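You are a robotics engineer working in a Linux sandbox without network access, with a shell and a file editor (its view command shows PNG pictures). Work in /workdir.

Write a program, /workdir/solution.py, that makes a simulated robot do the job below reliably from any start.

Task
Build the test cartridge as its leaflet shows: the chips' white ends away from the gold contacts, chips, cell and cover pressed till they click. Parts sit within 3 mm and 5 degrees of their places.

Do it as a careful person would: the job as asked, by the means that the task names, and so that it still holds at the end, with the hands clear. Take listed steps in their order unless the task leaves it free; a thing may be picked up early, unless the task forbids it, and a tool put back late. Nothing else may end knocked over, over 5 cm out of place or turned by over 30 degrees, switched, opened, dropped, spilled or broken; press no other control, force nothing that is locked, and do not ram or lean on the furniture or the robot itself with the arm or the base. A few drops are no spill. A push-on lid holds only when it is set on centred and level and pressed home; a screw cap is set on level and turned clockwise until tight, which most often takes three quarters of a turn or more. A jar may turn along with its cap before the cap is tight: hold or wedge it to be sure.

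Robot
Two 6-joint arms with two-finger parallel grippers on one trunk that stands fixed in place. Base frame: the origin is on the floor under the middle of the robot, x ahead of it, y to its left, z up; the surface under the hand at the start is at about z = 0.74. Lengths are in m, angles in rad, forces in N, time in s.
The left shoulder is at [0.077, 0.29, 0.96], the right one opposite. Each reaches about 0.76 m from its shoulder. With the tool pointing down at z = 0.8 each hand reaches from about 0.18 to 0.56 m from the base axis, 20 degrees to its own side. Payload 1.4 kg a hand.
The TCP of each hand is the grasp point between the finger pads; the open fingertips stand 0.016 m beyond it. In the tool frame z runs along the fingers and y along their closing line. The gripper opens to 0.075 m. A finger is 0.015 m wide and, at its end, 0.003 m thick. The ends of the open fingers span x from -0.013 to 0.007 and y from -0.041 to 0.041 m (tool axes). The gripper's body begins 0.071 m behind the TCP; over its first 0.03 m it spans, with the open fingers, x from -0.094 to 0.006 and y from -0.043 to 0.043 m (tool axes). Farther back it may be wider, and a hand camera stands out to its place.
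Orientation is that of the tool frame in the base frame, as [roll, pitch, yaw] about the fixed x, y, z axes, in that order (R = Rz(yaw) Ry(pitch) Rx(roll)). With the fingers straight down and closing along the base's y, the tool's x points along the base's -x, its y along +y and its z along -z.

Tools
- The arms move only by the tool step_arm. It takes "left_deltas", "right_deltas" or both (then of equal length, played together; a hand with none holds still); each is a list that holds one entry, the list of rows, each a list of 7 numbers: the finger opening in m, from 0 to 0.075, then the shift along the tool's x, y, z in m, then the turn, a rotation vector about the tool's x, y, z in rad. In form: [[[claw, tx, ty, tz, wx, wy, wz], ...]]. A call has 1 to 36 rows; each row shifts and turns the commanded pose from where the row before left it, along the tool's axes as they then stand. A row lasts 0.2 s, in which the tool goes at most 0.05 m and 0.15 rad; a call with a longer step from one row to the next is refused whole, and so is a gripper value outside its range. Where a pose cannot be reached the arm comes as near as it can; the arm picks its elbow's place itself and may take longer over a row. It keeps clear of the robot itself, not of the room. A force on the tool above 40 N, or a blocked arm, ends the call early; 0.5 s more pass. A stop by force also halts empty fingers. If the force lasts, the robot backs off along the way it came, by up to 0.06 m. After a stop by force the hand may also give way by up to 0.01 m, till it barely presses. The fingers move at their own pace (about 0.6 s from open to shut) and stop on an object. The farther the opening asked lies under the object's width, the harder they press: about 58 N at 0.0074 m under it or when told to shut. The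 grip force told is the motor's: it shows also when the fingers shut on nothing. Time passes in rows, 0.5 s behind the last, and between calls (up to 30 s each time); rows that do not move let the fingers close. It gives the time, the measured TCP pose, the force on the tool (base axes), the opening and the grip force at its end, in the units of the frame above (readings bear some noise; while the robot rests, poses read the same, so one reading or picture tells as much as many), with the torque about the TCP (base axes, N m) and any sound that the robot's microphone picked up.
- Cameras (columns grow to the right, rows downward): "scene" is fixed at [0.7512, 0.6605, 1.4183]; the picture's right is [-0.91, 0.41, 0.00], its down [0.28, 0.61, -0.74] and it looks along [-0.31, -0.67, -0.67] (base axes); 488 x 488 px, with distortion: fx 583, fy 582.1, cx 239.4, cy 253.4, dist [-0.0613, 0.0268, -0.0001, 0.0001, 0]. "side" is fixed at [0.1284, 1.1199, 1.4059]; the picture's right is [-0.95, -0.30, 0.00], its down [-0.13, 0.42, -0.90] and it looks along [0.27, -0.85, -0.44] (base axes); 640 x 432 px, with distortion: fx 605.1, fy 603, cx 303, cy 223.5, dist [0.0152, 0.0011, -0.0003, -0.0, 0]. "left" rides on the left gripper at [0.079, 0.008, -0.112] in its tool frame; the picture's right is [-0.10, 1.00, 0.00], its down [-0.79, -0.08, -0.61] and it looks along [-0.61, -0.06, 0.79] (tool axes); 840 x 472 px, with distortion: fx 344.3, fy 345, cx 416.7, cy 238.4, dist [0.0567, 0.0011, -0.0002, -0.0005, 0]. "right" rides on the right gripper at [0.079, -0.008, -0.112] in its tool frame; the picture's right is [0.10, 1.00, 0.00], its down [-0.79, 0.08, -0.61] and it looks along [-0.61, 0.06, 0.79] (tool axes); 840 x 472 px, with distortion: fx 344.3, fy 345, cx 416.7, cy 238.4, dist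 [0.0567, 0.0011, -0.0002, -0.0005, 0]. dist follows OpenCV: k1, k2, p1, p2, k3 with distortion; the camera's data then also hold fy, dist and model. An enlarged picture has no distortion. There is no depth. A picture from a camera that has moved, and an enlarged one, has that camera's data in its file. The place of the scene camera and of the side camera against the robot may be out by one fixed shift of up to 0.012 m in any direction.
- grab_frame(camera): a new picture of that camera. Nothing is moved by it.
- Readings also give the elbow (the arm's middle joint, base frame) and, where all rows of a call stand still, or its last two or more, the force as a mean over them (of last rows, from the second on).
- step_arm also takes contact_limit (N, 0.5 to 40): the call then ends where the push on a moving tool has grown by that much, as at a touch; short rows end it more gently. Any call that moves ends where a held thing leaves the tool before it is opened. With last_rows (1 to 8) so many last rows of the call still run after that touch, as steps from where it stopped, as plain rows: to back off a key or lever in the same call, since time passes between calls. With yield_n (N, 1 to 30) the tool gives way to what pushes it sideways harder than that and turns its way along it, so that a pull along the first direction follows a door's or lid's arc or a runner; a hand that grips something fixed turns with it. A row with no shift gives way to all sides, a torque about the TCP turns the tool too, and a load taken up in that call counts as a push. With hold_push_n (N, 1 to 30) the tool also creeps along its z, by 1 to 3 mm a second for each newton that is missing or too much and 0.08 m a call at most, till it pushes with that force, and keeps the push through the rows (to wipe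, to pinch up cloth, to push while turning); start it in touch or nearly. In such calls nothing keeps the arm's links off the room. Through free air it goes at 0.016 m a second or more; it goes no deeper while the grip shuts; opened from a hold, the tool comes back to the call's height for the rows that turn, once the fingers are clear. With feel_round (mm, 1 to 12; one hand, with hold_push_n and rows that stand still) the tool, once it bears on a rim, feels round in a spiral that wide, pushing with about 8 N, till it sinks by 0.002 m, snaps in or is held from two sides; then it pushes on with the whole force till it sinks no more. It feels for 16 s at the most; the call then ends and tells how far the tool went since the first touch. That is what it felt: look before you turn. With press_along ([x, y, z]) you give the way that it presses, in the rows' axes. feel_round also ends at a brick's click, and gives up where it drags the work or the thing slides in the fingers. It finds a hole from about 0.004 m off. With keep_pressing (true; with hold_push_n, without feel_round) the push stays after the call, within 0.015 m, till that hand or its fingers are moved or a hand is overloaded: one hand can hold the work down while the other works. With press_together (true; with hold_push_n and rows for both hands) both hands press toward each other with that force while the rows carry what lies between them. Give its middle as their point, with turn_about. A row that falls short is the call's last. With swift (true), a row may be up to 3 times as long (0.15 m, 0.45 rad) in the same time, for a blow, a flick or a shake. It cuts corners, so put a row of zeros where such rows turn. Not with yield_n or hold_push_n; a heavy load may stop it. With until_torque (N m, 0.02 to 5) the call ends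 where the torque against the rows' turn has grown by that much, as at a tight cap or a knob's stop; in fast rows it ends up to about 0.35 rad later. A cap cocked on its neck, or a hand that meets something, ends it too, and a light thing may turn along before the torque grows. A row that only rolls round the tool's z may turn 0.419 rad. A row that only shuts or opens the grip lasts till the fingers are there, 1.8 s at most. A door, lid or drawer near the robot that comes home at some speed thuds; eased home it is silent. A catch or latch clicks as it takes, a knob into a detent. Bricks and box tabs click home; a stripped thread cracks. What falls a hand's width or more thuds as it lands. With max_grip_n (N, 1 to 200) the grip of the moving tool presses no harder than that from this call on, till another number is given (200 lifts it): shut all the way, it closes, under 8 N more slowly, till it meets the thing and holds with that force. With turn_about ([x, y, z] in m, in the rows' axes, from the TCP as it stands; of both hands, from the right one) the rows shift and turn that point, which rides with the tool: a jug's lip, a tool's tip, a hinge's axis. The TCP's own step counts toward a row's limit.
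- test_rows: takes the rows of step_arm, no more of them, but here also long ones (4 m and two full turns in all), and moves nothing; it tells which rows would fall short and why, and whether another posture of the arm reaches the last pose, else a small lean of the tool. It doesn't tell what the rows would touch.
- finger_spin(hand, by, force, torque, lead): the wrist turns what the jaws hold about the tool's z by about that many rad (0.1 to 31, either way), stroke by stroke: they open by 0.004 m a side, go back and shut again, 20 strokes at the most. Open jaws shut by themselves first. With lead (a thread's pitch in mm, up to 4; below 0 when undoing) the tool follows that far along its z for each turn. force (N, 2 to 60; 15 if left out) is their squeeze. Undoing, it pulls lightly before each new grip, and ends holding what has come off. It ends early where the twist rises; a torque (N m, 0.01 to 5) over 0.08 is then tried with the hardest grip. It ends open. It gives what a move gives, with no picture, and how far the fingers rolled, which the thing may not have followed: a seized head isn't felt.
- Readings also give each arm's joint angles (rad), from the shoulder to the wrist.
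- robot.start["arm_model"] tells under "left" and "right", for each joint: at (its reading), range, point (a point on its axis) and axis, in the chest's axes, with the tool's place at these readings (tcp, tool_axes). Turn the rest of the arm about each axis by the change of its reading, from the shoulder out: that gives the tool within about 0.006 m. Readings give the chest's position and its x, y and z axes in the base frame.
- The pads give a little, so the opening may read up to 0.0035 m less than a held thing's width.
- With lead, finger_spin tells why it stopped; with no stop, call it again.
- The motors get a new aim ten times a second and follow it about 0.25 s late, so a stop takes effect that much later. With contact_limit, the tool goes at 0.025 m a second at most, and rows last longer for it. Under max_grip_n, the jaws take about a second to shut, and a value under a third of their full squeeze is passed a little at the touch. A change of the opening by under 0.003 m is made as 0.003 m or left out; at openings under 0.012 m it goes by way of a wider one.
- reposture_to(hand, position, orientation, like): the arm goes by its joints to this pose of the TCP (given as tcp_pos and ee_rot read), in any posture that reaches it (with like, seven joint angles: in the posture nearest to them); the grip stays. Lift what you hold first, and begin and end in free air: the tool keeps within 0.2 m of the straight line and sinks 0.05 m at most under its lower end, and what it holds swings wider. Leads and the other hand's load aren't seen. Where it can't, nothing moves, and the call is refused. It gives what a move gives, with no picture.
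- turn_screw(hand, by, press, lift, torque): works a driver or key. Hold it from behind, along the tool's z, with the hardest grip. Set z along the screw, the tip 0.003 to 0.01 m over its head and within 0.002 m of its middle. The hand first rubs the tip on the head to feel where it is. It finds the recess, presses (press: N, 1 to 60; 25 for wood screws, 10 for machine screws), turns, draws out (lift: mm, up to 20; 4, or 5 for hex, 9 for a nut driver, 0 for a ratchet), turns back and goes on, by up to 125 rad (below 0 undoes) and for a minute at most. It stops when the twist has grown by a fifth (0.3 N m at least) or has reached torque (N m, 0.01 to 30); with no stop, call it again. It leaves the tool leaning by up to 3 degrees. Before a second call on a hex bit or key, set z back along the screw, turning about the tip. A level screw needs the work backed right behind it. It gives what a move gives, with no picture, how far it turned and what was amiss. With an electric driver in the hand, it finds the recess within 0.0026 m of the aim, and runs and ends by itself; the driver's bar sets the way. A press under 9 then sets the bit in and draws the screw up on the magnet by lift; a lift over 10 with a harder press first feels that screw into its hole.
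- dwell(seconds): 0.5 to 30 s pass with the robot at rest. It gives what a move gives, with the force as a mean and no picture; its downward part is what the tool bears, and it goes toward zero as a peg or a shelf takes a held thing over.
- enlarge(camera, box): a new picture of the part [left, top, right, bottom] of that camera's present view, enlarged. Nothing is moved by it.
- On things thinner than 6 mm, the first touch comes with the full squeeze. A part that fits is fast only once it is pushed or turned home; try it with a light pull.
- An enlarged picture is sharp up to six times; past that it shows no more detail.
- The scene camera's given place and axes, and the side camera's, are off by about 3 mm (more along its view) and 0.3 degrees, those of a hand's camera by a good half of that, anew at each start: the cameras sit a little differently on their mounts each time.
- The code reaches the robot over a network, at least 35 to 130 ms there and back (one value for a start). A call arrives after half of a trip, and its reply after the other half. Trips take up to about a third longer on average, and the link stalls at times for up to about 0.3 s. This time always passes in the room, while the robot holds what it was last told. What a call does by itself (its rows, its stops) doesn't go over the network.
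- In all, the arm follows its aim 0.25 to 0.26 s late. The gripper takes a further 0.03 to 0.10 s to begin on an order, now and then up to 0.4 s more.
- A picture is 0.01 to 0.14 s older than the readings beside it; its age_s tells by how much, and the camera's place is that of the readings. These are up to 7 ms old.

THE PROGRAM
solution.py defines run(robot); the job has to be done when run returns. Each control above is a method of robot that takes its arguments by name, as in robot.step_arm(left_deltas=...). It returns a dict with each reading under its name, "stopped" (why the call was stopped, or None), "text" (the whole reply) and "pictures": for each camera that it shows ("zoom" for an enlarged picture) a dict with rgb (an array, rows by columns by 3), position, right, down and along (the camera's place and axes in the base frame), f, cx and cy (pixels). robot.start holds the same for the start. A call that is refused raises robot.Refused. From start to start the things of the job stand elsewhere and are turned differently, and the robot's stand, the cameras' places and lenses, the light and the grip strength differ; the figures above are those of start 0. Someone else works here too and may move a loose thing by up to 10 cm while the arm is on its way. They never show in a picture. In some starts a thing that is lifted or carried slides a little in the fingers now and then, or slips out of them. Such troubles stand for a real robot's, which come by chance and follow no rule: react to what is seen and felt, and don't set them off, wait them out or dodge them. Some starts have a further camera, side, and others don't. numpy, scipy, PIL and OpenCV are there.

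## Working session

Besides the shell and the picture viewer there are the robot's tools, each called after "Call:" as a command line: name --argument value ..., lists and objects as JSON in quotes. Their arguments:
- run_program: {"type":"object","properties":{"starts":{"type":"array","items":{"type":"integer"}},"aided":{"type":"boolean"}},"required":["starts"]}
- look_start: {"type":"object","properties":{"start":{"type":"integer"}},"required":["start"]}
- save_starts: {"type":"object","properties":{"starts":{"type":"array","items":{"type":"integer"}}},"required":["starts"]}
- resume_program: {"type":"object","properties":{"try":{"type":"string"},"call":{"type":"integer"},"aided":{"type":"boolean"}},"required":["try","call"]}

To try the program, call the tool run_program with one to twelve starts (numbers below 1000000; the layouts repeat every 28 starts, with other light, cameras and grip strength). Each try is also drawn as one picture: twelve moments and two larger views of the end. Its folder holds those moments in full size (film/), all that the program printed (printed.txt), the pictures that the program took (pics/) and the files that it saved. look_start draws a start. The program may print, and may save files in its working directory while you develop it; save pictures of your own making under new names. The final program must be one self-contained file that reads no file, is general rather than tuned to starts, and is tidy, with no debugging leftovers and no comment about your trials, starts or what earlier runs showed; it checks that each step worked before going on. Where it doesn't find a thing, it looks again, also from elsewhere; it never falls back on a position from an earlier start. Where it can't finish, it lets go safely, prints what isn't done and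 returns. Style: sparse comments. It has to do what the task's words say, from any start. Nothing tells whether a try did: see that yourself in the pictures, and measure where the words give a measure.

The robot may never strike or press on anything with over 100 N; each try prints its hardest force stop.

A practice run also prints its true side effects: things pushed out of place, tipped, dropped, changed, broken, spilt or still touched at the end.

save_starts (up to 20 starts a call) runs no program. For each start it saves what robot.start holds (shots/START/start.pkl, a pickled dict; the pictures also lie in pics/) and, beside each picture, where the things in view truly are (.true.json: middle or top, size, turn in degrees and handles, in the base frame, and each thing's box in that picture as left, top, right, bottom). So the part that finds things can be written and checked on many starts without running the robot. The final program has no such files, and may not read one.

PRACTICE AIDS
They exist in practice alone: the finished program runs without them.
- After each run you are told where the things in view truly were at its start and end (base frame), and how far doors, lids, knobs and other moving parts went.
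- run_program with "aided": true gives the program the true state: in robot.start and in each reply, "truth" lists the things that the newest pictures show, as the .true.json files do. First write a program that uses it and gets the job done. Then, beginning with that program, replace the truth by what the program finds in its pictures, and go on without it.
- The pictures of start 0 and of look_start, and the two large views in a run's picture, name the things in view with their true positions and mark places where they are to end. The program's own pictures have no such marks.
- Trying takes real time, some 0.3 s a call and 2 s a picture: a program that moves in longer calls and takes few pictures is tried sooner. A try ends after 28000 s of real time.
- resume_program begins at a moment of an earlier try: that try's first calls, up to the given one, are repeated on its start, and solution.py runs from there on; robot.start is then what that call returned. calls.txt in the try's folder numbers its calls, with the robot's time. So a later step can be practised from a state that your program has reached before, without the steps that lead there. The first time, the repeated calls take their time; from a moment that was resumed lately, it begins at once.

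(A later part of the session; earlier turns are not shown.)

```bash
cd /workdir && cat src/f_plan.py
```

```text
# ---------------------------------------------------------------- choosing grips and places

def shortfall(value, wanted):
    return np.maximum(wanted - value, 0)


def cheapest(costs, count):
    order = np.argsort(costs)[:count]
    return order[np.isfinite(costs[order])]


def crowding(room):
    return np.where(room > -3, 0.25 * shortfall(room, 4) + 3 * shortfall(room, 1.5), np.inf)


def viewpoint(spot, distance):
    """The hand and the tool pose that show a spot best, well clear of the fingers."""
    back = shift(*-(EYE + distance * np.array([-0.37, 0, 0.93])))
    options = [(8 * shortfall(ease(hand, T), 0.3) + abs(lean - 5) / 30 + abs(yaw) / 60
                + 0.01 * shortfall(side * T[1, 3], 50) + 0.05 * shortfall(T[0, 3], 250), hand, T)
               for hand, side in HANDS.items() for yaw in range(-45, 46, 15)
               for lean in range(-15, 36, 5) for T in [tool_pose(spot, yaw, lean) @ back]]
    return min(options, key=lambda option: option[0])[1:]


class Planner:
    SPARE_TO_TAKE, SPARE_TO_LEAVE = 10, 5.5  # how much wider than the part the fingers open
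    REGRIP, HANDOVER = 3, 6

    def __init__(self, scene):
        self.scene = scene

    def reach_cost(self, hand, tools):
        """How awkward it is for a hand to work from above at tool poses; infinite if it can't."""
        arm = self.scene.arms[hand]
        room = np.minimum(arm.ease(tools), arm.ease(shift(z=25) @ tools))
        down, view = -tools[..., 2, 2], tools[..., 2, :3] @ EYE / norm(EYE)
        cost = (10 * shortfall(room, 0.25) + 30 * shortfall(room, 0.13) + 2 * (1 - down)
                + 6 * shortfall(view, 0.55))
        return np.where((room > 0.01) & (down > 0.62), cost, np.inf)

    def work_cost(self, hand, tools, widths, spare, solids, own=()):
        """reach_cost, plus a cost for coming near things with the fingers open or shut."""
        cost = self.reach_cost(hand, tools)
        ok = np.flatnonzero(np.isfinite(cost))
        wide, shut = (hand_points(tools[ok], widths[ok] + extra) for extra in (spare, 0))
        room = np.minimum(clearance(wide, solids), clearance(shut, solids))
        room = np.minimum(room, 2 * clearance(wide, own))
        P = apply(inv(self.scene.kit), wide)
        near_leaflet = (P[..., 0] - LEAFLET_FOOT - 0.5 * (P[..., 2] - TABLE)).max(-1)
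        cost[ok] += crowding(room) + 0.12 * np.maximum(near_leaflet, 0)
        return cost

    def grip_cost(self, hand, part, T, spare, grips=None):
        """The cost of holding the part at T: with each grip of its kind, or as it is held now."""
        kind = part.kind
        grips, widths = grips or (kind.grips, kind.widths)
        return self.work_cost(hand, T @ grips, widths, spare, self.scene.solids(part),
                              solids_at(T, kind.boxes))

    def seat_cost(self, hand, part, grips=None):
        """The cost of pushing the part home with each grip, or of setting it on with a given one."""
        kind = part.kind
        T = self.scene.seat(kind) @ shift(z=kind.proud * (1 if grips else 0.5))
        askew = (T @ (grips[0] if grips else kind.grips))[:, :2] @ WRIST - T[:2, 3]
        return (self.grip_cost(hand, part, T, self.SPARE_TO_LEAVE, grips)
                + bool(kind.presses) * (np.linalg.norm(askew, axis=1) / 75) ** 2)

    @staticmethod
    def present_grip(part):
        return inv(part.held)[None], np.array([part.arm.width() + 1])

    def free_places(self, part, rest=np.eye(4)):
        """Poses in which the part would lie on the mat or the table with room all round."""
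        kit, kind = self.scene.kit, part.kind
        places = np.array([kit @ shift(x, y) @ turn(z=yaw) for x in range(-215, 70, 35)
                           for y in range(-245, 246, 35) for yaw in range(0, 360, 15)])
        x0, x1, y0, y1 = kind.bounds[:4] + [-17, 17, -17, 17]
        P = np.swapaxes(places[:, :3, :3] @ lattice((x0, x1, y0, y1, 2, 13), 13).T + places[:, :3, 3:], 1, 2)
        ground = self.scene.ground(P)
        places[:, 2, 3] = ground[:, 0]
        P[..., 2] += ground - kit[2, 3]
        ok = (np.ptp(ground, axis=1) == 0) & (P[..., 0].min(1) > 250)
        ok &= apply(inv(kit), P)[..., 0].max(1) < LEAFLET_FOOT
        places = places[ok][clearance(P[ok], self.scene.solids(part)) > 0]
        return places @ shift(z=-apply(rest, kind.corners)[:, 2].min()) @ rest

    def on_flat(self, hand, places, grips, widths):
        """For each place and grip: the cost of holding the part there on bare ground."""
        room = 2.5 * hand_points(grips, widths)[..., 2].min(-1)
        return self.reach_cost(hand, places[:, None] @ grips) + crowding(room)

    def onward(self, part, places, at_seat):
        """For each place: the cost of taking the part from there to its seat."""
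        kind, best = part.kind, np.full(len(places), np.inf)
        for hand in HANDS:
            k = cheapest(at_seat[hand] + kind.costs, 40)
            costs = self.on_flat(hand, places, kind.grips[k], kind.widths[k])
            best = np.minimum(best, (costs + at_seat[hand][k] + kind.costs[k]).min(1, initial=np.inf))
        return best

    def pick(self, part):
        """For each hand, the cost of each grip on the part as it lies, with all that follows."""
        kind = part.kind
        at_seat = {hand: self.seat_cost(hand, part) for hand in HANDS}
        height = self.scene.height(kind, part.T)
        T = shift(z=-height * (height < 3 and abs(part.T[2, 2]) > 0.99)) @ part.T
        here = {hand: self.grip_cost(hand, part, T, self.SPARE_TO_TAKE) + kind.costs for hand in HANDS}
        from_below = kind.grips[:, 2, 2] > -0.3
        total = {hand: here[hand] + np.where(from_below, self.HANDOVER, at_seat[hand]) for hand in HANDS}
        if min(total[hand].min() for hand in HANDS) > self.REGRIP:
            places = self.free_places(part)
            onward = self.onward(part, places, at_seat)
            for hand in HANDS:
                k = cheapest(here[hand], 80)
                costs = self.on_flat(hand, places, kind.grips[k], kind.widths[k]) + onward[:, None]
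                total[hand][k] = np.minimum(total[hand][k],
                                            here[hand][k] + self.REGRIP + costs.min(0, initial=np.inf))
        return total

    def place_to_lay(self, part, rest=None):
        """Where to lay the held part, upright for a better grip or else in a given rest; the cost."""
        hand, grip = part.arm.hand, self.present_grip(part)
        places = self.free_places(part, np.eye(4) if rest is None else rest)
        costs = self.reach_cost(hand, places @ grip[0][0])
        costs += np.linalg.norm(places[:, :2, 3] - part.T[:2, 3], axis=1) / 400
        if rest is None:
            costs += self.onward(part, places, {h: self.seat_cost(h, part) for h in HANDS})
        options = [(costs[k] - self.reach_cost(hand, places[k] @ grip[0][0])
                    + self.grip_cost(hand, part, places[k], self.SPARE_TO_LEAVE, grip)[0], places[k])
                   for k in cheapest(costs, 15)]
        return min(options, key=lambda option: option[0], default=(np.inf, None))

    def press(self, part, last):
        """The hand, pose and opening at which both fingertips bear on the seated part.

        The wrist is soft, so the push runs along the line from it to the fingertips.
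        """
        kind = part.kind
        top = self.scene.seat(kind) @ shift(z=kind.top)
        tools, widths = map(np.array, zip(*[(top @ turn(z=yaw + flip) @ tip, width) for yaw, width in kind.presses
                                            for flip in (0, 180) for tip in TIPS]))
        askew = tools[:, :2, :] @ WRIST - top[:2, 3]
        tools[:, :2, 3] += 0.04 * askew
        change = np.linalg.norm(tools[:, :3, :3] - last.T[:3, :3], axis=(1, 2))
        costs = {hand: self.work_cost(hand, tools, widths, 0, self.scene.solids(part))
                 + (np.linalg.norm(askew, axis=1) / 35) ** 2
                 + (0.4 * change if hand == last.hand else 1.5) for hand in HANDS}
        hand = min(costs, key=lambda h: costs[h].min())
        return hand, tools[costs[hand].argmin()], widths[costs[hand].argmin()]

    def taking_grips(self, part, taker):
        """For each grip: the cost for the other hand to take the held part so and go on with it."""
        kind, (giving, width) = part.kind, self.present_grip(part)
        costs = kind.costs + 4 * shortfall(-kind.grips[:, 2, 2], 0.95)
        if kind is not UNREAD_CHIP:
            costs += np.minimum(self.seat_cost(taker, part), self.REGRIP)
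        facing = kind.grips[:, :3, 2] @ giving[0, :3, 2] < -0.4
        costs[~facing | (kind.grips[:, 2, 2] > -0.8)] = np.inf
        giver = cKDTree(hand_points(giving[0], width[0]))
        for k in np.flatnonzero(np.isfinite(costs)):
            P = hand_points(kind.grips[k], kind.widths[k] + np.array([0, self.SPARE_TO_TAKE]))
            room = giver.query(P.reshape(-1, 3), distance_upper_bound=20)[0].min()
            costs[k] += crowding(min(room, 20) - 4.5) + crowding(2 * clearance(P[1], solids_at(np.eye(4), kind.boxes)))
        return costs

    def posture_cost(self, hand, tools, middles):
        """How awkward tool poses are for a hand that meets the other one at middles."""
        arm = self.scene.arms[hand]
        room = np.minimum(arm.ease(tools), arm.ease(tools @ shift(z=-70)))
        wrist = tools[..., :3, :] @ WRIST
        ok = (room > 0.12) & (HANDS[hand] * (wrist - middles)[..., 1] > 70)
        cost = np.where(ok, 8 * shortfall(room, 0.35), np.inf)
        P = hand_points(tools[ok], np.full(ok.sum(), 50))[:, ::3]
        cost[ok] += np.where((P[..., 2].min(1) > self.scene.kit[2, 3] + 38) & (P[..., 0].min(1) > 200),
                             0, np.inf)
        return cost

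    def meeting(self, part, taker):
        """A pose for the held part in the air, and the grip with which the other hand takes it."""
        kind, level = part.kind, self.scene.kit[2, 3]
        grip_costs = self.taking_grips(part, taker)
        turns = np.array([pose(R) for R in Rotation.random(2500, random_state=0).as_matrix()])
        poses = np.concatenate([shift(x, y, level + z) @ turns @ shift(*-kind.middle)
                                for x in (320, 370) for y in (-50, 0, 50) for z in (60, 85, 110)])
        middles = poses[:, :3, :] @ np.r_[kind.middle, 1]
        costs = self.posture_cost(part.arm.hand, poses @ inv(part.held), middles) + middles[:, 2] / 50
        costs += 0.3 * np.linalg.norm(poses[:, :3, :3] - part.T[:3, :3], axis=(1, 2))
        near = np.flatnonzero(np.isfinite(costs))
        options = [(np.inf, None, None)]
        for k in cheapest(grip_costs, None):
            if grip_costs[k] + costs.min() > min(option[0] for option in options) - 1:
                break
            total = costs[near] + self.posture_cost(taker, poses[near] @ kind.grips[k], middles[near])
            options += [(total[i] + grip_costs[k], poses[near[i]], k) for i in cheapest(total, 1)]
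        return min(options, key=lambda option: option[0])[1:]
```

```bash
cd /workdir && cat src/g_build.py
```

```text
# ---------------------------------------------------------------- building

class Trouble(Exception):
    """A step did not work; the build recovers and tries again."""


class Builder:
    SPOTS = [(510, 140), (510, -130), (600, 260), (380, 30), (600, -120), (430, 380), (420, -330),
             (600, 400), (600, 50), (330, 250)]  # looked at in turn, they show the bench within reach
    GRIP_FORCE, FIRM_GRIP = 25, 45
    PRESS_FORCES = (22, 26, 32)

    def __init__(self, robot):
        self.link = Link(robot)
        self.scene = Scene(self.link)
        self.plan = Planner(self.scene)
        self.arms, self.parked, self.lost_at = self.scene.arms, set(), []

    # ---- moving

    def other(self, arm):
        return next(a for a in self.arms.values() if a is not arm)

    def load(self, arm):
        return next((p for p in self.scene.parts if p.arm is arm), None)

    def check(self, arm, reply):
        part = self.load(arm)
        if part and arm.width() < 3:
            raise Trouble(f"the {part.kind.name} slipped out of the fingers")
        if reply["stopped"]:
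            raise Trouble(reply["stopped"])

    def raised(self, arm, T):
        """T, or so much higher that the gripper and its load pass over everything."""
        P, part = hand_points(T, arm.width()), self.load(arm)
        if part:
            P = np.vstack([P, apply(T @ part.held, part.kind.corners)])
        return shift(z=max(0, Scene.TABLE_HEIGHT + 46 - P[:, 2].min())) @ T

    def travel(self, arm, T, claw=None):
        """Up, across by the joints so that the wrist turns the way it can, and down."""
        self.parked.discard(arm)
        start, end = self.raised(arm, arm.T), self.raised(arm, T)
        q0, q1 = joints_for(arm.hand, start), joints_for(arm.hand, end)
        step = 30 if self.load(arm) else 42
        if np.isnan(q0 + q1).any():
            across = between(start, end, step, 7)
        else:
            rows = np.ceil(1.3 * max(norm(gap(start, end)[:3]) / step, norm(q1 - q0) / 0.14)) + 1
            share = (1 - np.cos(np.linspace(0, np.pi, int(rows) + 1)[1:])) / 2
            share = 0.5 * share + 0.5 * np.arange(1, rows + 1) / rows
            across = [self.raised(arm, forward(arm.hand, q0 + (q1 - q0) * s)[0]) for s in share]
        path = between(arm.T, start, 20, 7) + across + between(end, T, 20, 7)
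        self.check(arm, arm.follow(path, claw))

    def park(self, arm):
        if arm not in self.parked:
            self.travel(arm, tool_pose((280, 410 * HANDS[arm.hand], 950)))
            self.parked.add(arm)

    def take_turn(self, hand):
        self.park(self.other(self.arms[hand]))
        return self.arms[hand]

    def home(self, arm, now, target, marks, back, tolerance, observe):
        """Corrects the arm until the marks of the pose now() lie on those of target().

        Gives how far it is still out along back, the way it came from.
        """
        aim = shift(z=0.8) @ arm.reading_for(target() @ inv(now()) @ arm.T)
        for attempt in range(12):
            self.check(arm, arm.settle(aim, 7 * back))
            observe()
            off = apply(now(), marks) - apply(target(), marks)
            along = off @ back
            aside = np.linalg.norm(off - np.outer(along, back), axis=1).max()
            if aside < tolerance * (1 + 0.1 * attempt) and abs(along.mean()) < 3 and np.ptp(along) < 1.8:
                return along.mean()
            gain = max(0.45, 0.7 ** attempt)
            aim = nudged(now(), gain * gap(now(), target())) @ inv(now()) @ arm.aim
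        raise Trouble("the hand does not come to its place")

    # ---- looking

    def prepare(self):
        for arm in self.arms.values():
            self.park(arm)
            arm.calibrate()
        self.scene.find_kit(Picture.of(self.link.call("grab_frame", camera="scene")["pictures"]["scene"]))
        for spot in self.SPOTS:
            if self.scene.kit is None:
                arm = self.view(spot, 400)
                self.scene.find_kit(arm.shoot())
        if self.scene.kit is None:
            raise Trouble("the kit is not to be seen")

    def view(self, spot, distance):
        hand, T = viewpoint((*spot[:2], Scene.TABLE_HEIGHT), distance)
        arm = self.take_turn(hand)
        self.travel(arm, T, 0)
        return arm

    def survey(self, kinds, patience=3):
        """Looks from one place after another until these kinds are found."""
        views = [(spot, 300) for spot in self.lost_at] + [(spot, 460) for spot in self.SPOTS]
        self.lost_at = []
        for spot, distance in views:
            if not self.scene.missing(kinds):
                break
            self.scene.search(self.view(spot, distance), sum(STEPS, []), patience)

    def forget(self, part):
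        self.lost_at.append(part.middle())
        self.scene.lost[part.kind] = part.T
        self.scene.parts.remove(part)

    def observe(self, arm, part, spread=2, turning=4, at_work=False):
        """A close look at a part and, at_work, at its seat too."""
        also = [Part(part.kind, self.scene.seat(part.kind)).around(10)] if at_work else []
        for margin, doubt in ((2 + 2 * spread, (spread, turning)), (18, (6, 14))):
            focus = np.vstack([part.around(margin), *also])
            pic = self.scene.look(arm, focus, part.kind.on is BOARD) if at_work else arm.shoot(focus)
            if self.scene.find(part, pic, *doubt):
                return pic
        if not part.arm and not part.clicked:
            self.forget(part)
        raise Trouble(f"the {part.kind.name} is not where it was")

    def misfit(self, part):
        """How far the part's corners are from their places: sideways, and its middle in height."""
        seat = self.scene.seat(part.kind)
        off = apply(inv(seat) @ part.T, part.kind.feet) - part.kind.feet
        return np.linalg.norm(off[:, :2], axis=1).max(), off[:, 2].mean(), tilt(inv(seat) @ part.T)

    def perched(self, part):
        """Whether the part is in its place, even if it rocks there on what it has to snap past."""
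        aside, high, slant = self.misfit(part)
        if part.kind.presses and part.kind is not UNREAD_CHIP:
            return aside < 2.2 + slant / 8 and high < part.kind.proud + 5 and slant < 35
        return self.seated(part)

    def entered(self, part):
        aside, high, slant = self.misfit(part)
        return aside < 1.7 and high < max(4.2, part.kind.proud + 2.5) and slant < 18

    def seated(self, part):
        aside, high, slant = self.misfit(part)
        return part.kind is not UNREAD_CHIP and aside < 2.2 and high < 1.1 + 1.5 * part.clicked and slant < 3

    # ---- handling

    def close_on(self, arm, part, G, width, back):
        """From a little way off along back: lines the fingers up with grip G, moves in and shuts."""
        P = hand_points(part.T @ G, width + Planner.SPARE_TO_TAKE)
        clear = (apply(part.T, part.kind.corners) @ back).max() - (P @ back).min() + 3
        solids = self.scene.solids(part)
        hover = next((h for h in clear + np.arange(0, 24, 4) if clearance(P + h * back, solids) > 5), clear)
        marks = lattice((-6, 6, -width / 2, width / 2, TIP, TIP), 100)
        out = self.home(arm, lambda: arm.T, lambda: shift(*hover * back) @ part.T @ G, marks, back, 1.2,
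                        lambda: self.observe(arm, part))
        arm.push(-(hover + out) * back, 2)
        for attempt in range(5):
            self.observe(arm, part, 1.2, 3)
            off = gap(arm.T, part.T @ G)[:3]
            deep = off @ back
            if -0.9 - 0.1 * attempt < deep < 1.2 + 0.5 * attempt and norm(off) < 2.8 + 0.4 * attempt:
                break
            if norm(off) > 7 - attempt or attempt == 4:
                raise Trouble(f"the fingers do not get round the {part.kind.name}")
            arm.push(0.6 * off + 0.5 * min(deep, 0) * back)
        arm.grip(0, max_grip_n=self.GRIP_FORCE)
        if not width - 4.5 < arm.width() < width + 1.5:
            arm.grip(max(width, arm.width()) + 6)
            raise Trouble(f"the fingers missed the {part.kind.name}")

    def pick(self, part):
        chosen = None
        for _ in range(4):
            costs = self.plan.pick(part)
            hand = min(costs, key=lambda h: costs[h].min())
            if not np.isfinite(costs[hand].min()):
                self.forget(part)
                raise Trouble(f"there is no way to take the {part.kind.name}")
            if chosen and costs[chosen[0]][chosen[1]] < costs[hand].min() + 1.2:
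                break
            chosen = hand, costs[hand].argmin()
            arm, grip = self.take_turn(hand), chosen[1]
            self.travel(arm, self.raised(arm, shift(z=28) @ part.T @ part.kind.grips[grip]),
                        part.kind.widths[grip] + Planner.SPARE_TO_TAKE)
            self.scene.look(arm)
            pic = self.observe(arm, part, 5, 8)
            if part.kind in BIG_CHIPS + [UNREAD_CHIP] and label_in_sight(part.T, pic):
                self.scene.read_chip(part, pic, 1.2, 3)
        back = self.way_up(part.T @ part.kind.grips[grip])
        self.close_on(arm, part, part.kind.grips[grip], part.kind.widths[grip], back)
        part.put(part.T, arm)
        self.check(arm, arm.push(16 * back, 2))
        self.observe(arm, part, 2.5, 6)

    @staticmethod
    def way_up(tool):
        """Upward, as far as that lies in the plane of the pads."""
        up = np.array([0, 0, 1]) - tool[2, 1] * tool[:3, 1]
        return up / norm(up)

    def let_go(self, arm, back, spare=Planner.SPARE_TO_LEAVE):
        part = self.load(arm)
        if part:
            part.put(part.T)
        arm.grip(arm.width() + 1 + spare)
        arm.push(back, 2)

    def lay_down(self, part, place):
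        arm = part.arm
        self.travel(arm, shift(z=22) @ place @ inv(part.held))
        self.scene.look(arm)
        self.observe(arm, part, 2.5, 6)
        self.check(arm, arm.go(shift(z=6) @ place @ inv(part.held)))
        self.scene.look(arm)
        arm.push([0, 0, place[2, 3] - part.T[2, 3] - 2.5], 4)
        self.let_go(arm, 18 * self.way_up(arm.T))
        part.put(shift(z=place[2, 3] - part.T[2, 3]) @ part.T)
        self.observe(arm, part, 4, 8)

    def hand_over(self, part):
        """Turns a part over by passing it from hand to hand."""
        giver, taker = part.arm, self.other(part.arm)
        place, grip = self.plan.meeting(part, taker.hand)
        if place is None:
            raise Trouble(f"there is no way to turn the {part.kind.name} over")
        G, width = part.kind.grips[grip], part.kind.widths[grip]
        self.travel(giver, place @ inv(part.held))
        self.observe(giver, part, 2.5, 6)
        self.travel(taker, part.T @ G @ shift(z=-75), width + Planner.SPARE_TO_TAKE)
        self.check(taker, taker.go(part.T @ G @ shift(z=-45)))
        self.scene.look(taker)
        if part.kind in BIG_CHIPS + [UNREAD_CHIP]:
            supposed = part.T
            if not self.scene.read_chip(part, taker.shoot(part.around(18)), 6, 8):
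                raise Trouble("the chip's label cannot be read")
            if supposed[:3, 0] @ part.T[:3, 0] < 0:
                G = turn(z=180) @ G
        else:
            self.observe(taker, part, 6, 8)
        self.close_on(taker, part, G, width, -(part.T @ G)[:3, 2])
        part.put(part.T, taker)
        self.let_go(giver, -70 * giver.T[:3, 2], 12)
        self.park(giver)
        self.observe(taker, part, 3, 8)

    def fetch(self, part):
        """Ends with the part held in a way that suits its seat."""
        for attempt in range(4):
            self.pick(part)
            for turned in (False, True):
                direct = self.plan.seat_cost(part.arm.hand, part, self.plan.present_grip(part))[0]
                if part.kind is UNREAD_CHIP:
                    direct = np.inf
                if direct < Planner.REGRIP + 1 + 3 * attempt:
                    return
                detour, place = self.plan.place_to_lay(part)
                if direct < detour + Planner.REGRIP + 1:
                    return
                if np.isfinite(detour):
                    self.lay_down(part, place)
                    break
                if turned or part.held[2, 2] < -0.3:
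                    raise Trouble(f"the {part.kind.name} is badly held")
                self.hand_over(part)
        raise Trouble(f"no grip on the {part.kind.name} suits its place")

    def insert(self, part):
        arm, kind = part.arm, part.kind
        up = np.array([0, 0, 1.0])

        def above():
            return shift(*0.3 * arm.inward()[:2], kind.hover) @ self.scene.seat(kind)

        def observe(spread=2):
            if not self.observe(arm, part, spread, 2 * spread, True).anchored:
                if kind.on:
                    self.scene.part(kind.on).built = False
                raise Trouble(f"the place for the {kind.name} is not to be seen")

        self.travel(arm, shift(z=16) @ above() @ inv(part.held))
        self.scene.look(arm)
        observe(3)
        for _ in range(3):
            out = self.home(arm, lambda: part.T, above, kind.feet, up, 0.7 if kind.on is SHELL else 0.5, observe)
            arm.push(-(kind.hover + out - kind.proud + 2.5) * up, 4)
            observe()
            if self.entered(part):
                if kind.presses:
                    arm.grip(0, max_grip_n=self.FIRM_GRIP)
                    self.bear_down(arm, part, self.PRESS_FORCES[0])
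                self.let_go(arm, 16 * self.way_up(arm.T))
                self.observe(arm, part, 2, 8, True)
                return arm
            self.check(arm, arm.push((kind.hover + 6) * up, 2))
        raise Trouble(f"the {kind.name} does not go in")

    def bear_down(self, arm, part, force):
        """Pushes on a part harder and harder till it clicks, and eases off again.

        Under load the soft arm lets the fingertips run outward and away from the wrist,
        so the push is slanted against that, and toward the middle of the seat.
        """
        clicks, start, rest = self.link.clicks, arm.aim, arm.lift_force()
        aside = 0.25 * arm.inward()[:2] + ((arm.T @ WRIST)[:2] - part.T[:2, 3]) / 120
        off = gap(self.scene.seat(part.kind), part.T)[:2]
        way = np.r_[aside * min(1, 0.6 / norm(aside)) - 0.35 * off.clip(-1, 1), -1]
        for depth in (8, 4, 4, 4, 4, 4, 4):
            stopped = arm.push(depth * way, 2)["stopped"]
            if stopped or self.link.clicks > clicks or arm.lift_force() - rest > force:
                break
        arm.command(between(arm.aim, start, 10, 5))
        part.clicked |= self.link.clicks > clicks

    def press(self, part, last):
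        """Presses on the part with both fingertips till it clicks."""
        hand, tool, opening = self.plan.press(part, last)
        arm, up = self.take_turn(hand), np.array([0, 0, 1.0])
        height = part.kind.proud + 6
        self.travel(arm, shift(z=height + 10) @ tool, opening)
        self.scene.look(arm)
        for force in self.PRESS_FORCES:
            self.home(arm, lambda: arm.T, lambda: shift(z=height) @ tool, [[0, 0, TIP]], up, 1.0,
                      lambda: self.scene.look(arm, part.around(14), part.kind.on is BOARD))
            arm.push(-(height - part.kind.proud + 2) * up, 3)
            self.bear_down(arm, part, force)
            self.check(arm, arm.go(shift(z=height + 12) @ tool))
            self.observe(arm, part, 2, 8, True)
            if part.clicked or not self.perched(part):
                break

    def install(self, part):
        if not part.clicked:
            arm = self.inspect(part) if self.perched(part) else None
            if not self.perched(part):
                self.fetch(part)
                arm = self.insert(part)
            if part.kind.presses and self.perched(part) and not (part.clicked and self.seated(part)):
                self.press(part, arm)
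        if not (part.clicked or self.seated(part)):
            raise Trouble(f"the {part.kind.name} does not sit in its place")
        self.scene.build_in(part)

    def inspect(self, part):
        arm = self.view(part.middle(), 160 + 2 * part.kind.radius)
        self.scene.look(arm)
        self.observe(arm, part, 3, 8, part.kind.on is BOARD)
        return arm

    def recover(self):
        """Lays down what is still held and lifts both hands clear."""
        for arm in sorted(self.arms.values(), key=lambda a: self.load(a) is not None):
            part = self.load(arm)
            if part and arm.width() < 3:
                self.forget(part)
            if arm in self.parked:
                continue
            arm.push(-25 * arm.T[:3, 2] if arm.T[2, 2] > -0.6 else 20 * self.way_up(arm.T), 2)
            if self.load(arm):
                self.set_aside(part)
            else:
                self.park(arm)

    def set_aside(self, part):
        arm = part.arm
        rests = [turn(y=pitch) @ turn(x=roll) for roll, pitch in UPRIGHT + UPSIDE_DOWN]
        cost, place = min((self.plan.place_to_lay(part, rest) for rest in rests), key=lambda o: o[0])
        if np.isfinite(cost):
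            self.travel(arm, shift(z=25) @ place @ inv(part.held))
        arm.push([0, 0, -(part.middle()[2] - Scene.TABLE_HEIGHT + 10)], 20, contact_limit=12)
        self.let_go(arm, 25 * self.way_up(arm.T), 10)
        self.forget(part)

    def next_part(self, kinds):
        """The part of this step that is easiest to fetch."""
        self.survey(kinds, 5)
        todo = [p for p in self.scene.parts if not p.built
                and (p.kind in kinds or p.kind is UNREAD_CHIP and kinds is BIG_CHIPS)]
        if not todo:
            raise Trouble(f"the {self.scene.missing(kinds)[0].name} is not to be found")
        if len(todo) == 1:
            return todo[0]
        return min(todo, key=lambda p: -1 if self.perched(p) else min(map(np.min, self.plan.pick(p).values())))

    def unbuilt(self, kinds):
        built = self.scene.fastened + [part.kind for part in self.scene.parts if part.built]
        return [kind for kind in kinds if kind not in built]

    def build(self):
        self.prepare()
        self.survey(sum(STEPS, []))
        troubles = [0] * len(STEPS)
        while self.unbuilt(sum(STEPS, [])):
            step = next(k for k, kinds in enumerate(STEPS) if self.unbuilt(kinds))
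            try:
                self.install(self.next_part(STEPS[step]))
            except Trouble as trouble:
                print("Trouble:", trouble)
                troubles[step] += 1
                if troubles[step] > 4 + 2 * len(STEPS[step]):
                    raise
                self.recover()


def run(robot):
    builder = Builder(robot)
    try:
        builder.build()
    except (Trouble, robot.Refused) as trouble:
        print("Giving up:", trouble)
    builder.recover()
    for arm in builder.arms.values():
        builder.park(arm)
    left = builder.unbuilt(sum(STEPS, []))
    print("Not fitted: " + ", ".join(kind.name for kind in left) if left else "The cartridge is built.")
```

```bash
cd /workdir && cat src/e_scene.py
```

```text
# ---------------------------------------------------------------- finding things

def slopes(rgb):
    """Colour gradients, evened out so that faint and strong edges count nearly alike."""
    image = cv2.GaussianBlur(rgb.astype("f4"), (0, 0), 1.1)
    g = np.dstack([cv2.Sobel(image, -1, 1, 0), cv2.Sobel(image, -1, 0, 1)]) / 8
    g /= np.sqrt((g ** 2).sum(2, keepdims=True) + 36)
    return g[..., :3].copy(), g[..., 3:].copy()


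def likely_poses(pic, kinds, spot, tier):
    """The kinds and poses, lying about spot, whose drawings are most like the picture."""
    uv = pic.project(spot + [0, 0, kinds[0].middle[2]])
    radius = kinds[0].radius * pic.fx / norm(spot - pic.T[:3, 3])
    scale = min(1, 26 / radius)
    window = pic.cut(uv - 2.2 * radius, uv + 2.2 * radius, scale)
    stamp = pic.cut(uv - 1.25 * radius, uv + 1.25 * radius, 2 * scale)
    if not window or not stamp or stamp.w // 2 > window.w or stamp.h // 2 > window.h:
        return []
    seen, ground = slopes(window.rgb), np.median(window.rgb.reshape(-1, 3), 0)
    found = []
    for kind in kinds:
        for (roll, pitch), yaw in itertools.product(kind.rests[tier], range(0, 360, 15)):
            T = turn(z=yaw) @ turn(y=pitch) @ turn(x=roll) @ shift(*-kind.middle)
            rise = -apply(T, kind.corners)[:, 2].min()
            middle = pic.on_level(uv, spot[2] + rise)
            drawing = Drawing(stamp, [(kind.shape, shift(*middle) @ T)])
            rgb = np.where(drawing.ids[..., None] < 0, ground, drawing.rgb)
            model = slopes(cv2.resize(rgb, (stamp.w // 2, stamp.h // 2), interpolation=cv2.INTER_AREA))
            match = sum(cv2.matchTemplate(a, b, cv2.TM_CCORR) for a, b in zip(seen, model))
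            _, best, _, corner = cv2.minMaxLoc(match)
            place = window.on_level(corner + (stamp.project(middle) - 0.5) / 2, middle[2])
            found.append((best / np.sqrt(1 + np.square(model).sum()), kind, shift(*place) @ T))
    return [f[1:] for f in sorted(found, key=lambda f: -f[0])]


def strangeness(pic, bodies):
    """For each pixel, 0 to 1: how unlike it is to what the known bodies should show there."""
    drawing = Drawing(pic, bodies)
    seen, model = (np.log(cv2.GaussianBlur(rgb.astype("f4"), (0, 0), 0.8) + 25)
                   for rgb in (pic.rgb, drawing.rgb))
    hidden = drawing.hands(9) > 0
    off = seen - model
    off[hidden] = np.median(off[~hidden], 0)
    usual = cv2.medianBlur((off * 80 + 128).clip(0, 255).astype(np.uint8), 75)
    amount = np.abs(off - (usual - 128.0) / 80).max(2).astype("f4")
    return cv2.erode((amount - 0.12) / 0.3, np.ones((2, 2))).clip(0, 1) * ~hidden


def colour_error(pic, bodies, others):
    """How far the picture's colours are from the bodies', but for their brightness as a whole."""
    drawing = Drawing(pic, bodies + others)
    mine = drawing.shows(len(bodies))
    off = np.log((pic.rgb[mine] + 25.0) / (drawing.rgb[mine] + 25))
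    return np.abs(off - np.median(off)).max(1).mean() if mine.any() else np.inf


def explains(pic, bodies, others):
    """Whether the picture's colours are more like the bodies' than like those behind them."""
    without, drawing = Drawing(pic, others), Drawing(pic, bodies + others)
    mine, seen = drawing.shows(len(bodies)), np.log(pic.rgb + 25.0)
    rest = ~mine & (without.hands(9) == 0)
    if mine.sum() < 100 or rest.sum() < 100:
        return False
    seen -= np.median((seen - np.log(without.rgb + 25))[rest], 0)
    there, absent = (np.abs(seen - np.log(d.rgb + 25))[mine].max(1).mean() for d in (drawing, without))
    return there < 0.9 * absent + 0.03


def mat_pose(pic, level):
    """Roughly where the kit's blue mat lies."""
    cell = 4
    x, y = np.meshgrid(np.arange(150, 900, cell), np.arange(-700, 700, cell), indexing="ij")
    P = np.stack([x, y, np.full(x.shape, level)], -1)
    uv = pic.project(P).astype("f4")
    r, g, b = np.moveaxis(cv2.remap(pic.rgb, uv[..., 0], uv[..., 1], cv2.INTER_LINEAR) + 1.0, -1, 0)
    votes = np.where((b > 1.2 * r) & (g > 1.15 * r) & (b < 1.7 * g), 1, -0.3 * pic.shows(P)).astype("f4")
    u, v = np.meshgrid(*[np.arange(-300, 301, cell)] * 2, indexing="ij")
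    found = []
    for yaw in range(-90, 90, 3):
        along = apply(turn(z=-yaw), np.stack([u, v, 0 * u], -1))
        mat = (np.abs(along[..., :2]) <= [100, 280]).all(-1).astype("f4")
        _, best, _, (j, i) = cv2.minMaxLoc(cv2.filter2D(votes, -1, mat, borderType=cv2.BORDER_CONSTANT))
        found.append((best, x[i, j], y[i, j], yaw))
    _, x, y, yaw = max(found)
    return shift(x, y, level) @ turn(z=yaw)


class Part:
    """A part that has been found. While an arm holds it, held is its pose in that tool."""

    def __init__(self, kind, T):
        self.kind, self.lying = kind, T
        self.built = self.clicked = False
        self.arm = self.held = None

    @property
    def T(self):
        return self.arm.T @ self.held if self.arm else self.lying

    def put(self, T, arm=None):
        self.lying, self.arm, self.held = T, arm, arm and inv(arm.T) @ T

    def seen(self, T, pic):
        """Seen by the other hand, it tells where the holding hand is rather than how it is held."""
        if self.arm and self.arm.hand != pic.camera:
            self.arm.T = T @ inv(self.held)
        else:
            self.put(T, self.arm)

    def middle(self):
        return apply(self.T, self.kind.middle)

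    def around(self, margin):
        return apply(self.T, lattice(self.kind.bounds + np.tile([-margin, margin], 3), 1000))


class Scene:
    """What is known of the bench. Its frame is the base's, as near as the kit's pose tells it."""

    TABLE_HEIGHT = 740

    def __init__(self, link):
        self.link, self.kit, self.parts = link, None, []
        self.fastened = []  # kinds that have clicked home, and now go with the part that they are on
        self.lost = {}  # where parts that went missing were last seen
        self.doubtful = []  # spots that looked like a part but showed none
        self.arms = {hand: Arm(link, hand) for hand in HANDS}

    def part(self, kind):
        return next((p for p in self.parts if p.kind is kind), None)

    def seat(self, kind):
        if kind is UNREAD_CHIP:
            kind = self.unknown(BIG_CHIPS)[0]
        return (self.part(kind.on).T if kind.on else self.kit) @ kind.seat

    def unknown(self, kinds):
        return [kind for kind in kinds if not self.part(kind) and kind not in self.fastened]

    def missing(self, kinds):
        absent = self.unknown(kinds)
        unread = [p for p in self.parts if p.kind is UNREAD_CHIP]
        if len(unread) >= len(set(absent) & set(BIG_CHIPS)):
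            return [kind for kind in absent if kind not in BIG_CHIPS]
        return absent

    def members(self, kind, T):
        return [(kind, T)] + [(k, T @ k.seat) for k in self.fastened if k.on is kind]

    def shapes(self, kind, T):
        return [(k.shape, at) for k, at in self.members(kind, T)]

    def bodies(self, but=None, built=None):
        """Shapes and poses: all of them, those that stand fast (built), or the others."""
        fast, rest = [(KIT, self.kit)], []
        for part in self.parts:
            if part is not but:
                (fast if part.built else rest).extend(self.shapes(part.kind, part.T))
        for arm in self.arms.values():
            rest += finger_bodies(arm.T, arm.width()) + [(PALM, arm.T)]
        return {True: fast, False: rest, None: fast + rest}[built]

    def solids(self, but=None):
        return sum((solids_at(T, kind.boxes) for p in self.parts if p is not but and not p.arm
                    for kind, T in self.members(p.kind, p.T)), solids_at(self.kit, KIT_BOXES))

    def ground(self, P):
        """The height of the mat or the table under P."""
        on_mat = (np.abs(apply(inv(self.kit), P)[..., :2]) < [100, 280]).all(-1)
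        return self.kit[2, 3] + np.where(on_mat, 0, TABLE)

    def height(self, kind, T):
        """How far a part at T is over the ground."""
        corners = apply(T, kind.corners)
        return (corners[:, 2] - self.ground(corners)).min()

    def find_kit(self, pic):
        level = self.TABLE_HEIGHT - TABLE
        eye, rough = pic.T[:3, 3], mat_pose(pic, level)
        parts = [(KIT, np.eye(4)), (SHELL.shape, SHELL.seat)]
        fit = max((fit_pose([pic], parts, rough @ turn(z=yaw), variance(15, 12, 1.5, 3), [],
                            (25, 12, 6, 3, 2)) for yaw in (0, 180)), key=lambda f: f.score)
        if fit.sure(0.35, 60):
            kit = shift(*fit.T[:2, 3], level) @ turn(z=heading(fit.T))
            slant = apply(kit @ inv(fit.T), eye) - eye
            self.kit = shift(*-slant[:2]) @ kit

    def look(self, arm, focus=None, on_board=False):
        """A picture from the arm's camera. What stands fast in it tells where the arm truly is.

        on_board lets the board alone settle that, since all else has a little play against it.
        """
        pic = arm.shoot(focus)
        T, cov = arm.T, 4 * arm.doubt()
        fast, rest = [(shape, inv(T) @ at) for shape, at in self.bodies(built=True)], self.bodies(built=False)
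        doubt = np.sqrt(np.trace(cov[:3, :3])) + 2 * np.sqrt(np.trace(cov[3:, 3:]))
        radii = [r for r in (40, 20, 8, 4) if r < 1.5 * doubt] + [2, 1] + [0.5] * (focus is not None)
        fit = fit_pose([pic], fast, T, cov, rest, radii[:-2] if on_board else radii)
        if on_board:
            rest += [(shape, fit.T @ at) for shape, at in fast if shape is not BOARD.shape]
            board = [(shape, at) for shape, at in fast if shape is BOARD.shape]
            fit = fit_pose([pic], board, fit.T, cov, rest, (2, 1, 0.5), T)
        if fit.sure(0.4):
            arm.seen_at(T @ inv(fit.T) @ T, fit.cov)
            for other in self.arms.values():
                if not other.error.sightings:
                    other.drift[:3] = arm.drift[:3]
        pic.T, pic.anchored = arm.T @ arm.mount, fit.sure(0.4)
        return pic

    def fit(self, kind, T, pic, spread, turning, but=None):
        """The best pose near T. Unless the part is held, a level one is preferred."""
        radii = [r for r in (12, 6, 3) if r <= 2.5 * spread] + [1.5, 0.8, 0.5]
        middle = shift(*kind.middle)
        guesses = [(T @ middle, turning, 0)]
        if abs(T[2, 2]) > 0.96 and not (but and but.arm):
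            guesses.append((levelled(T @ middle), 0.8, 0.04))
        shapes, others = self.shapes(kind, inv(middle)), self.bodies(but)
        fits = [(fit_pose([pic], shapes, guess, variance(spread, spread, lean, turning), others, radii),
                 bonus) for guess, lean, bonus in guesses]
        fit = max(fits, key=lambda f: f[0].score + f[1])[0]
        fit.T = fit.T @ inv(middle)
        return fit

    def merit(self, pic, kind, fit, but=None):
        return fit.score - colour_error(pic, self.shapes(kind, fit.T), self.bodies(but))

    def find(self, part, pic, spread, turning):
        """Corrects a part's pose by a picture; tells whether the part is there."""
        fit = self.fit(part.kind, part.T, pic, spread, turning, part)
        while spread > 1.1 and not fit.sure(0.7):
            spread, turning = spread / 2, turning / 2
            fit = max(fit, self.fit(part.kind, part.T, pic, spread, turning, part), key=lambda f: f.score * f.sure())
        if fit.sure():
            part.seen(fit.T, pic)
        return fit.sure()

    def read_chip(self, part, pic, spread, turning):
        """As find, but trying each label that the chip may have, both ways round."""
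        kinds = self.unknown(BIG_CHIPS) + [part.kind] * (part.kind in BIG_CHIPS)
        fits = [(self.fit(kind, part.T @ turn(z=yaw), pic, spread, turning, part), kind, yaw)
                for kind in kinds for yaw in (0, 180)]
        fit, kind, yaw = max(fits, key=lambda f: self.merit(pic, f[1], f[0], part))
        if fit.sure():
            part.kind = kind
            part.put(part.T @ turn(z=yaw), part.arm)
            part.seen(fit.T, pic)
        return fit.sure()

    def usual_places(self, kind):
        places = [self.kit @ home for home in kind.homes]
        if kind in self.lost and kind.on and self.part(kind.on):
            places += [self.seat(kind) @ shift(z=kind.proud), self.lost[kind]]
        return places

    def search(self, arm, kinds, patience):
        """Looks for the missing ones among kinds in what the arm's camera sees."""
        wide = self.look(arm)
        for kind in self.missing(kinds):
            for place in self.usual_places(kind):
                part = Part(kind, place)
                if self.in_sight(wide, part.around(0)) > 0.3:
                    pic = arm.shoot(part.around(10))
                    if self.find(part, pic, 2, 3) and explains(pic, self.shapes(kind, part.T), self.bodies()):
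                        self.add(part)
                        break
        for group in ([COVER], [BOARD], [SHELL], BIG_CHIPS, [LOGIC_CHIP], [CELL]):
            failed, first = [], group[0]
            if any(self.in_sight(wide, Part(first, self.kit @ T).around(0)) < 0.3 for T in first.homes):
                continue
            while len(failed) < patience:
                wanted = [kind for kind in self.missing(kinds) if kind in group]
                spot = self.strange_spot(wide, first.radius, failed) if wanted else None
                if spot is None:
                    break
                zoom = arm.shoot(spot + lattice((-1, 1, -1, 1, 0, 0), 2) * 2.3 * first.radius)
                if not self.identify(zoom, wanted + [UNREAD_CHIP] * (group is BIG_CHIPS), spot):
                    failed.append(spot)
            self.doubtful += failed

    def add(self, part):
        self.parts.append(part)
        if part.kind is SHELL and norm(gap(part.T, self.seat(SHELL))) < 3.5:
            part.put(self.seat(SHELL))
            part.built = True

    def build_in(self, part):
        if part.kind.presses:
            self.parts.remove(part)
            self.fastened.append(part.kind)
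        else:
            seat = self.seat(part.kind)
            off = inv(seat) @ part.T
            part.put(seat @ shift(*off[:2, 3]) @ turn(z=heading(off)))
            part.built = True

    def in_sight(self, pic, P):
        """The share of the points that the picture shows."""
        u, v = pic.project(P[pic.shows(P, 5)]).astype(int).T
        return (Drawing(pic, self.bodies()).hands(4)[v, u] == 0).sum() / len(P)

    def strange_spot(self, pic, radius, failed):
        """The place within reach that looks most like an unknown thing of that size."""
        uv = np.stack(np.meshgrid(np.arange(pic.w), np.arange(pic.h)), -1)
        P = pic.on_level(uv, self.kit[2, 3])
        x, y = P[..., 0], np.abs(P[..., 1])
        within = (x > 220) & (y < 540) & (np.hypot(x - 60, y - 300) < 700)
        x, y, _ = np.moveaxis(apply(inv(self.kit), P), -1, 0)
        lettering = (np.abs(x + 91) < 6) & (np.abs(y) < 48)
        strange = strangeness(pic, self.bodies()) * (within & ~lettering)
        strange *= np.clip(1 - (x - LEAFLET_FOOT) / 40, 0, 1)
        for spots, weight in ((failed, 0), (self.doubtful, 0.4)):
            if spots:
                near = cKDTree(spots).query(P[::4, ::4])[0] < radius + 12
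                strange[cv2.resize(near.astype(np.uint8), (pic.w, pic.h)) > 0] *= weight
        size = radius * pic.fx / norm(P[pic.h // 4, pic.w // 2] - pic.T[:3, 3])
        _, most, _, peak = cv2.minMaxLoc(cv2.GaussianBlur(strange.astype("f4"), (0, 0), 0.45 * size))
        if most < 0.04:
            return None
        level = self.ground(P[peak[::-1]])
        if (np.abs(apply(inv(self.seat(SHELL)), pic.on_level(peak, level + 15)))[:2] < [29, 62]).all():
            level = level + 10 * any(p.built for p in self.parts if p.kind is BOARD)
        return pic.on_level(peak, level + 5) - [0, 0, 5]

    def identify(self, pic, kinds, spot):
        found = []
        for tier in (0, 1):
            for kind, T in likely_poses(pic, kinds, spot, tier)[:5]:
                fit = self.fit(kind, T, pic, 5, 12)
                alone = all(norm(apply(fit.T, kind.middle) - p.middle()) > 7 for p in self.parts)
                if fit.sure(0.58) and alone and -12 < self.height(kind, fit.T) < 30:
                    if explains(pic, self.shapes(kind, fit.T), self.bodies()):
                        found.append((self.merit(pic, kind, fit), fit, kind))
            if any(fit.sure(0.75) for _, fit, _ in found):
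                break
        if found:
            _, fit, kind = max(found, key=lambda f: f[0])
            unread = kind in BIG_CHIPS and not label_in_sight(fit.T, pic)
            ray = pic.T[:3, 3] - fit.T[:3, 3]
            sunk = max(0, -self.height(kind, fit.T))
            self.add(Part(UNREAD_CHIP if unread else kind, shift(*sunk * ray / ray[2]) @ fit.T))
        return bool(found)


def label_in_sight(T, pic):
    way = pic.T[:3, 3] - T[:3, 3]
    return T[:3, 2] @ way > 0.15 * norm(way)
```

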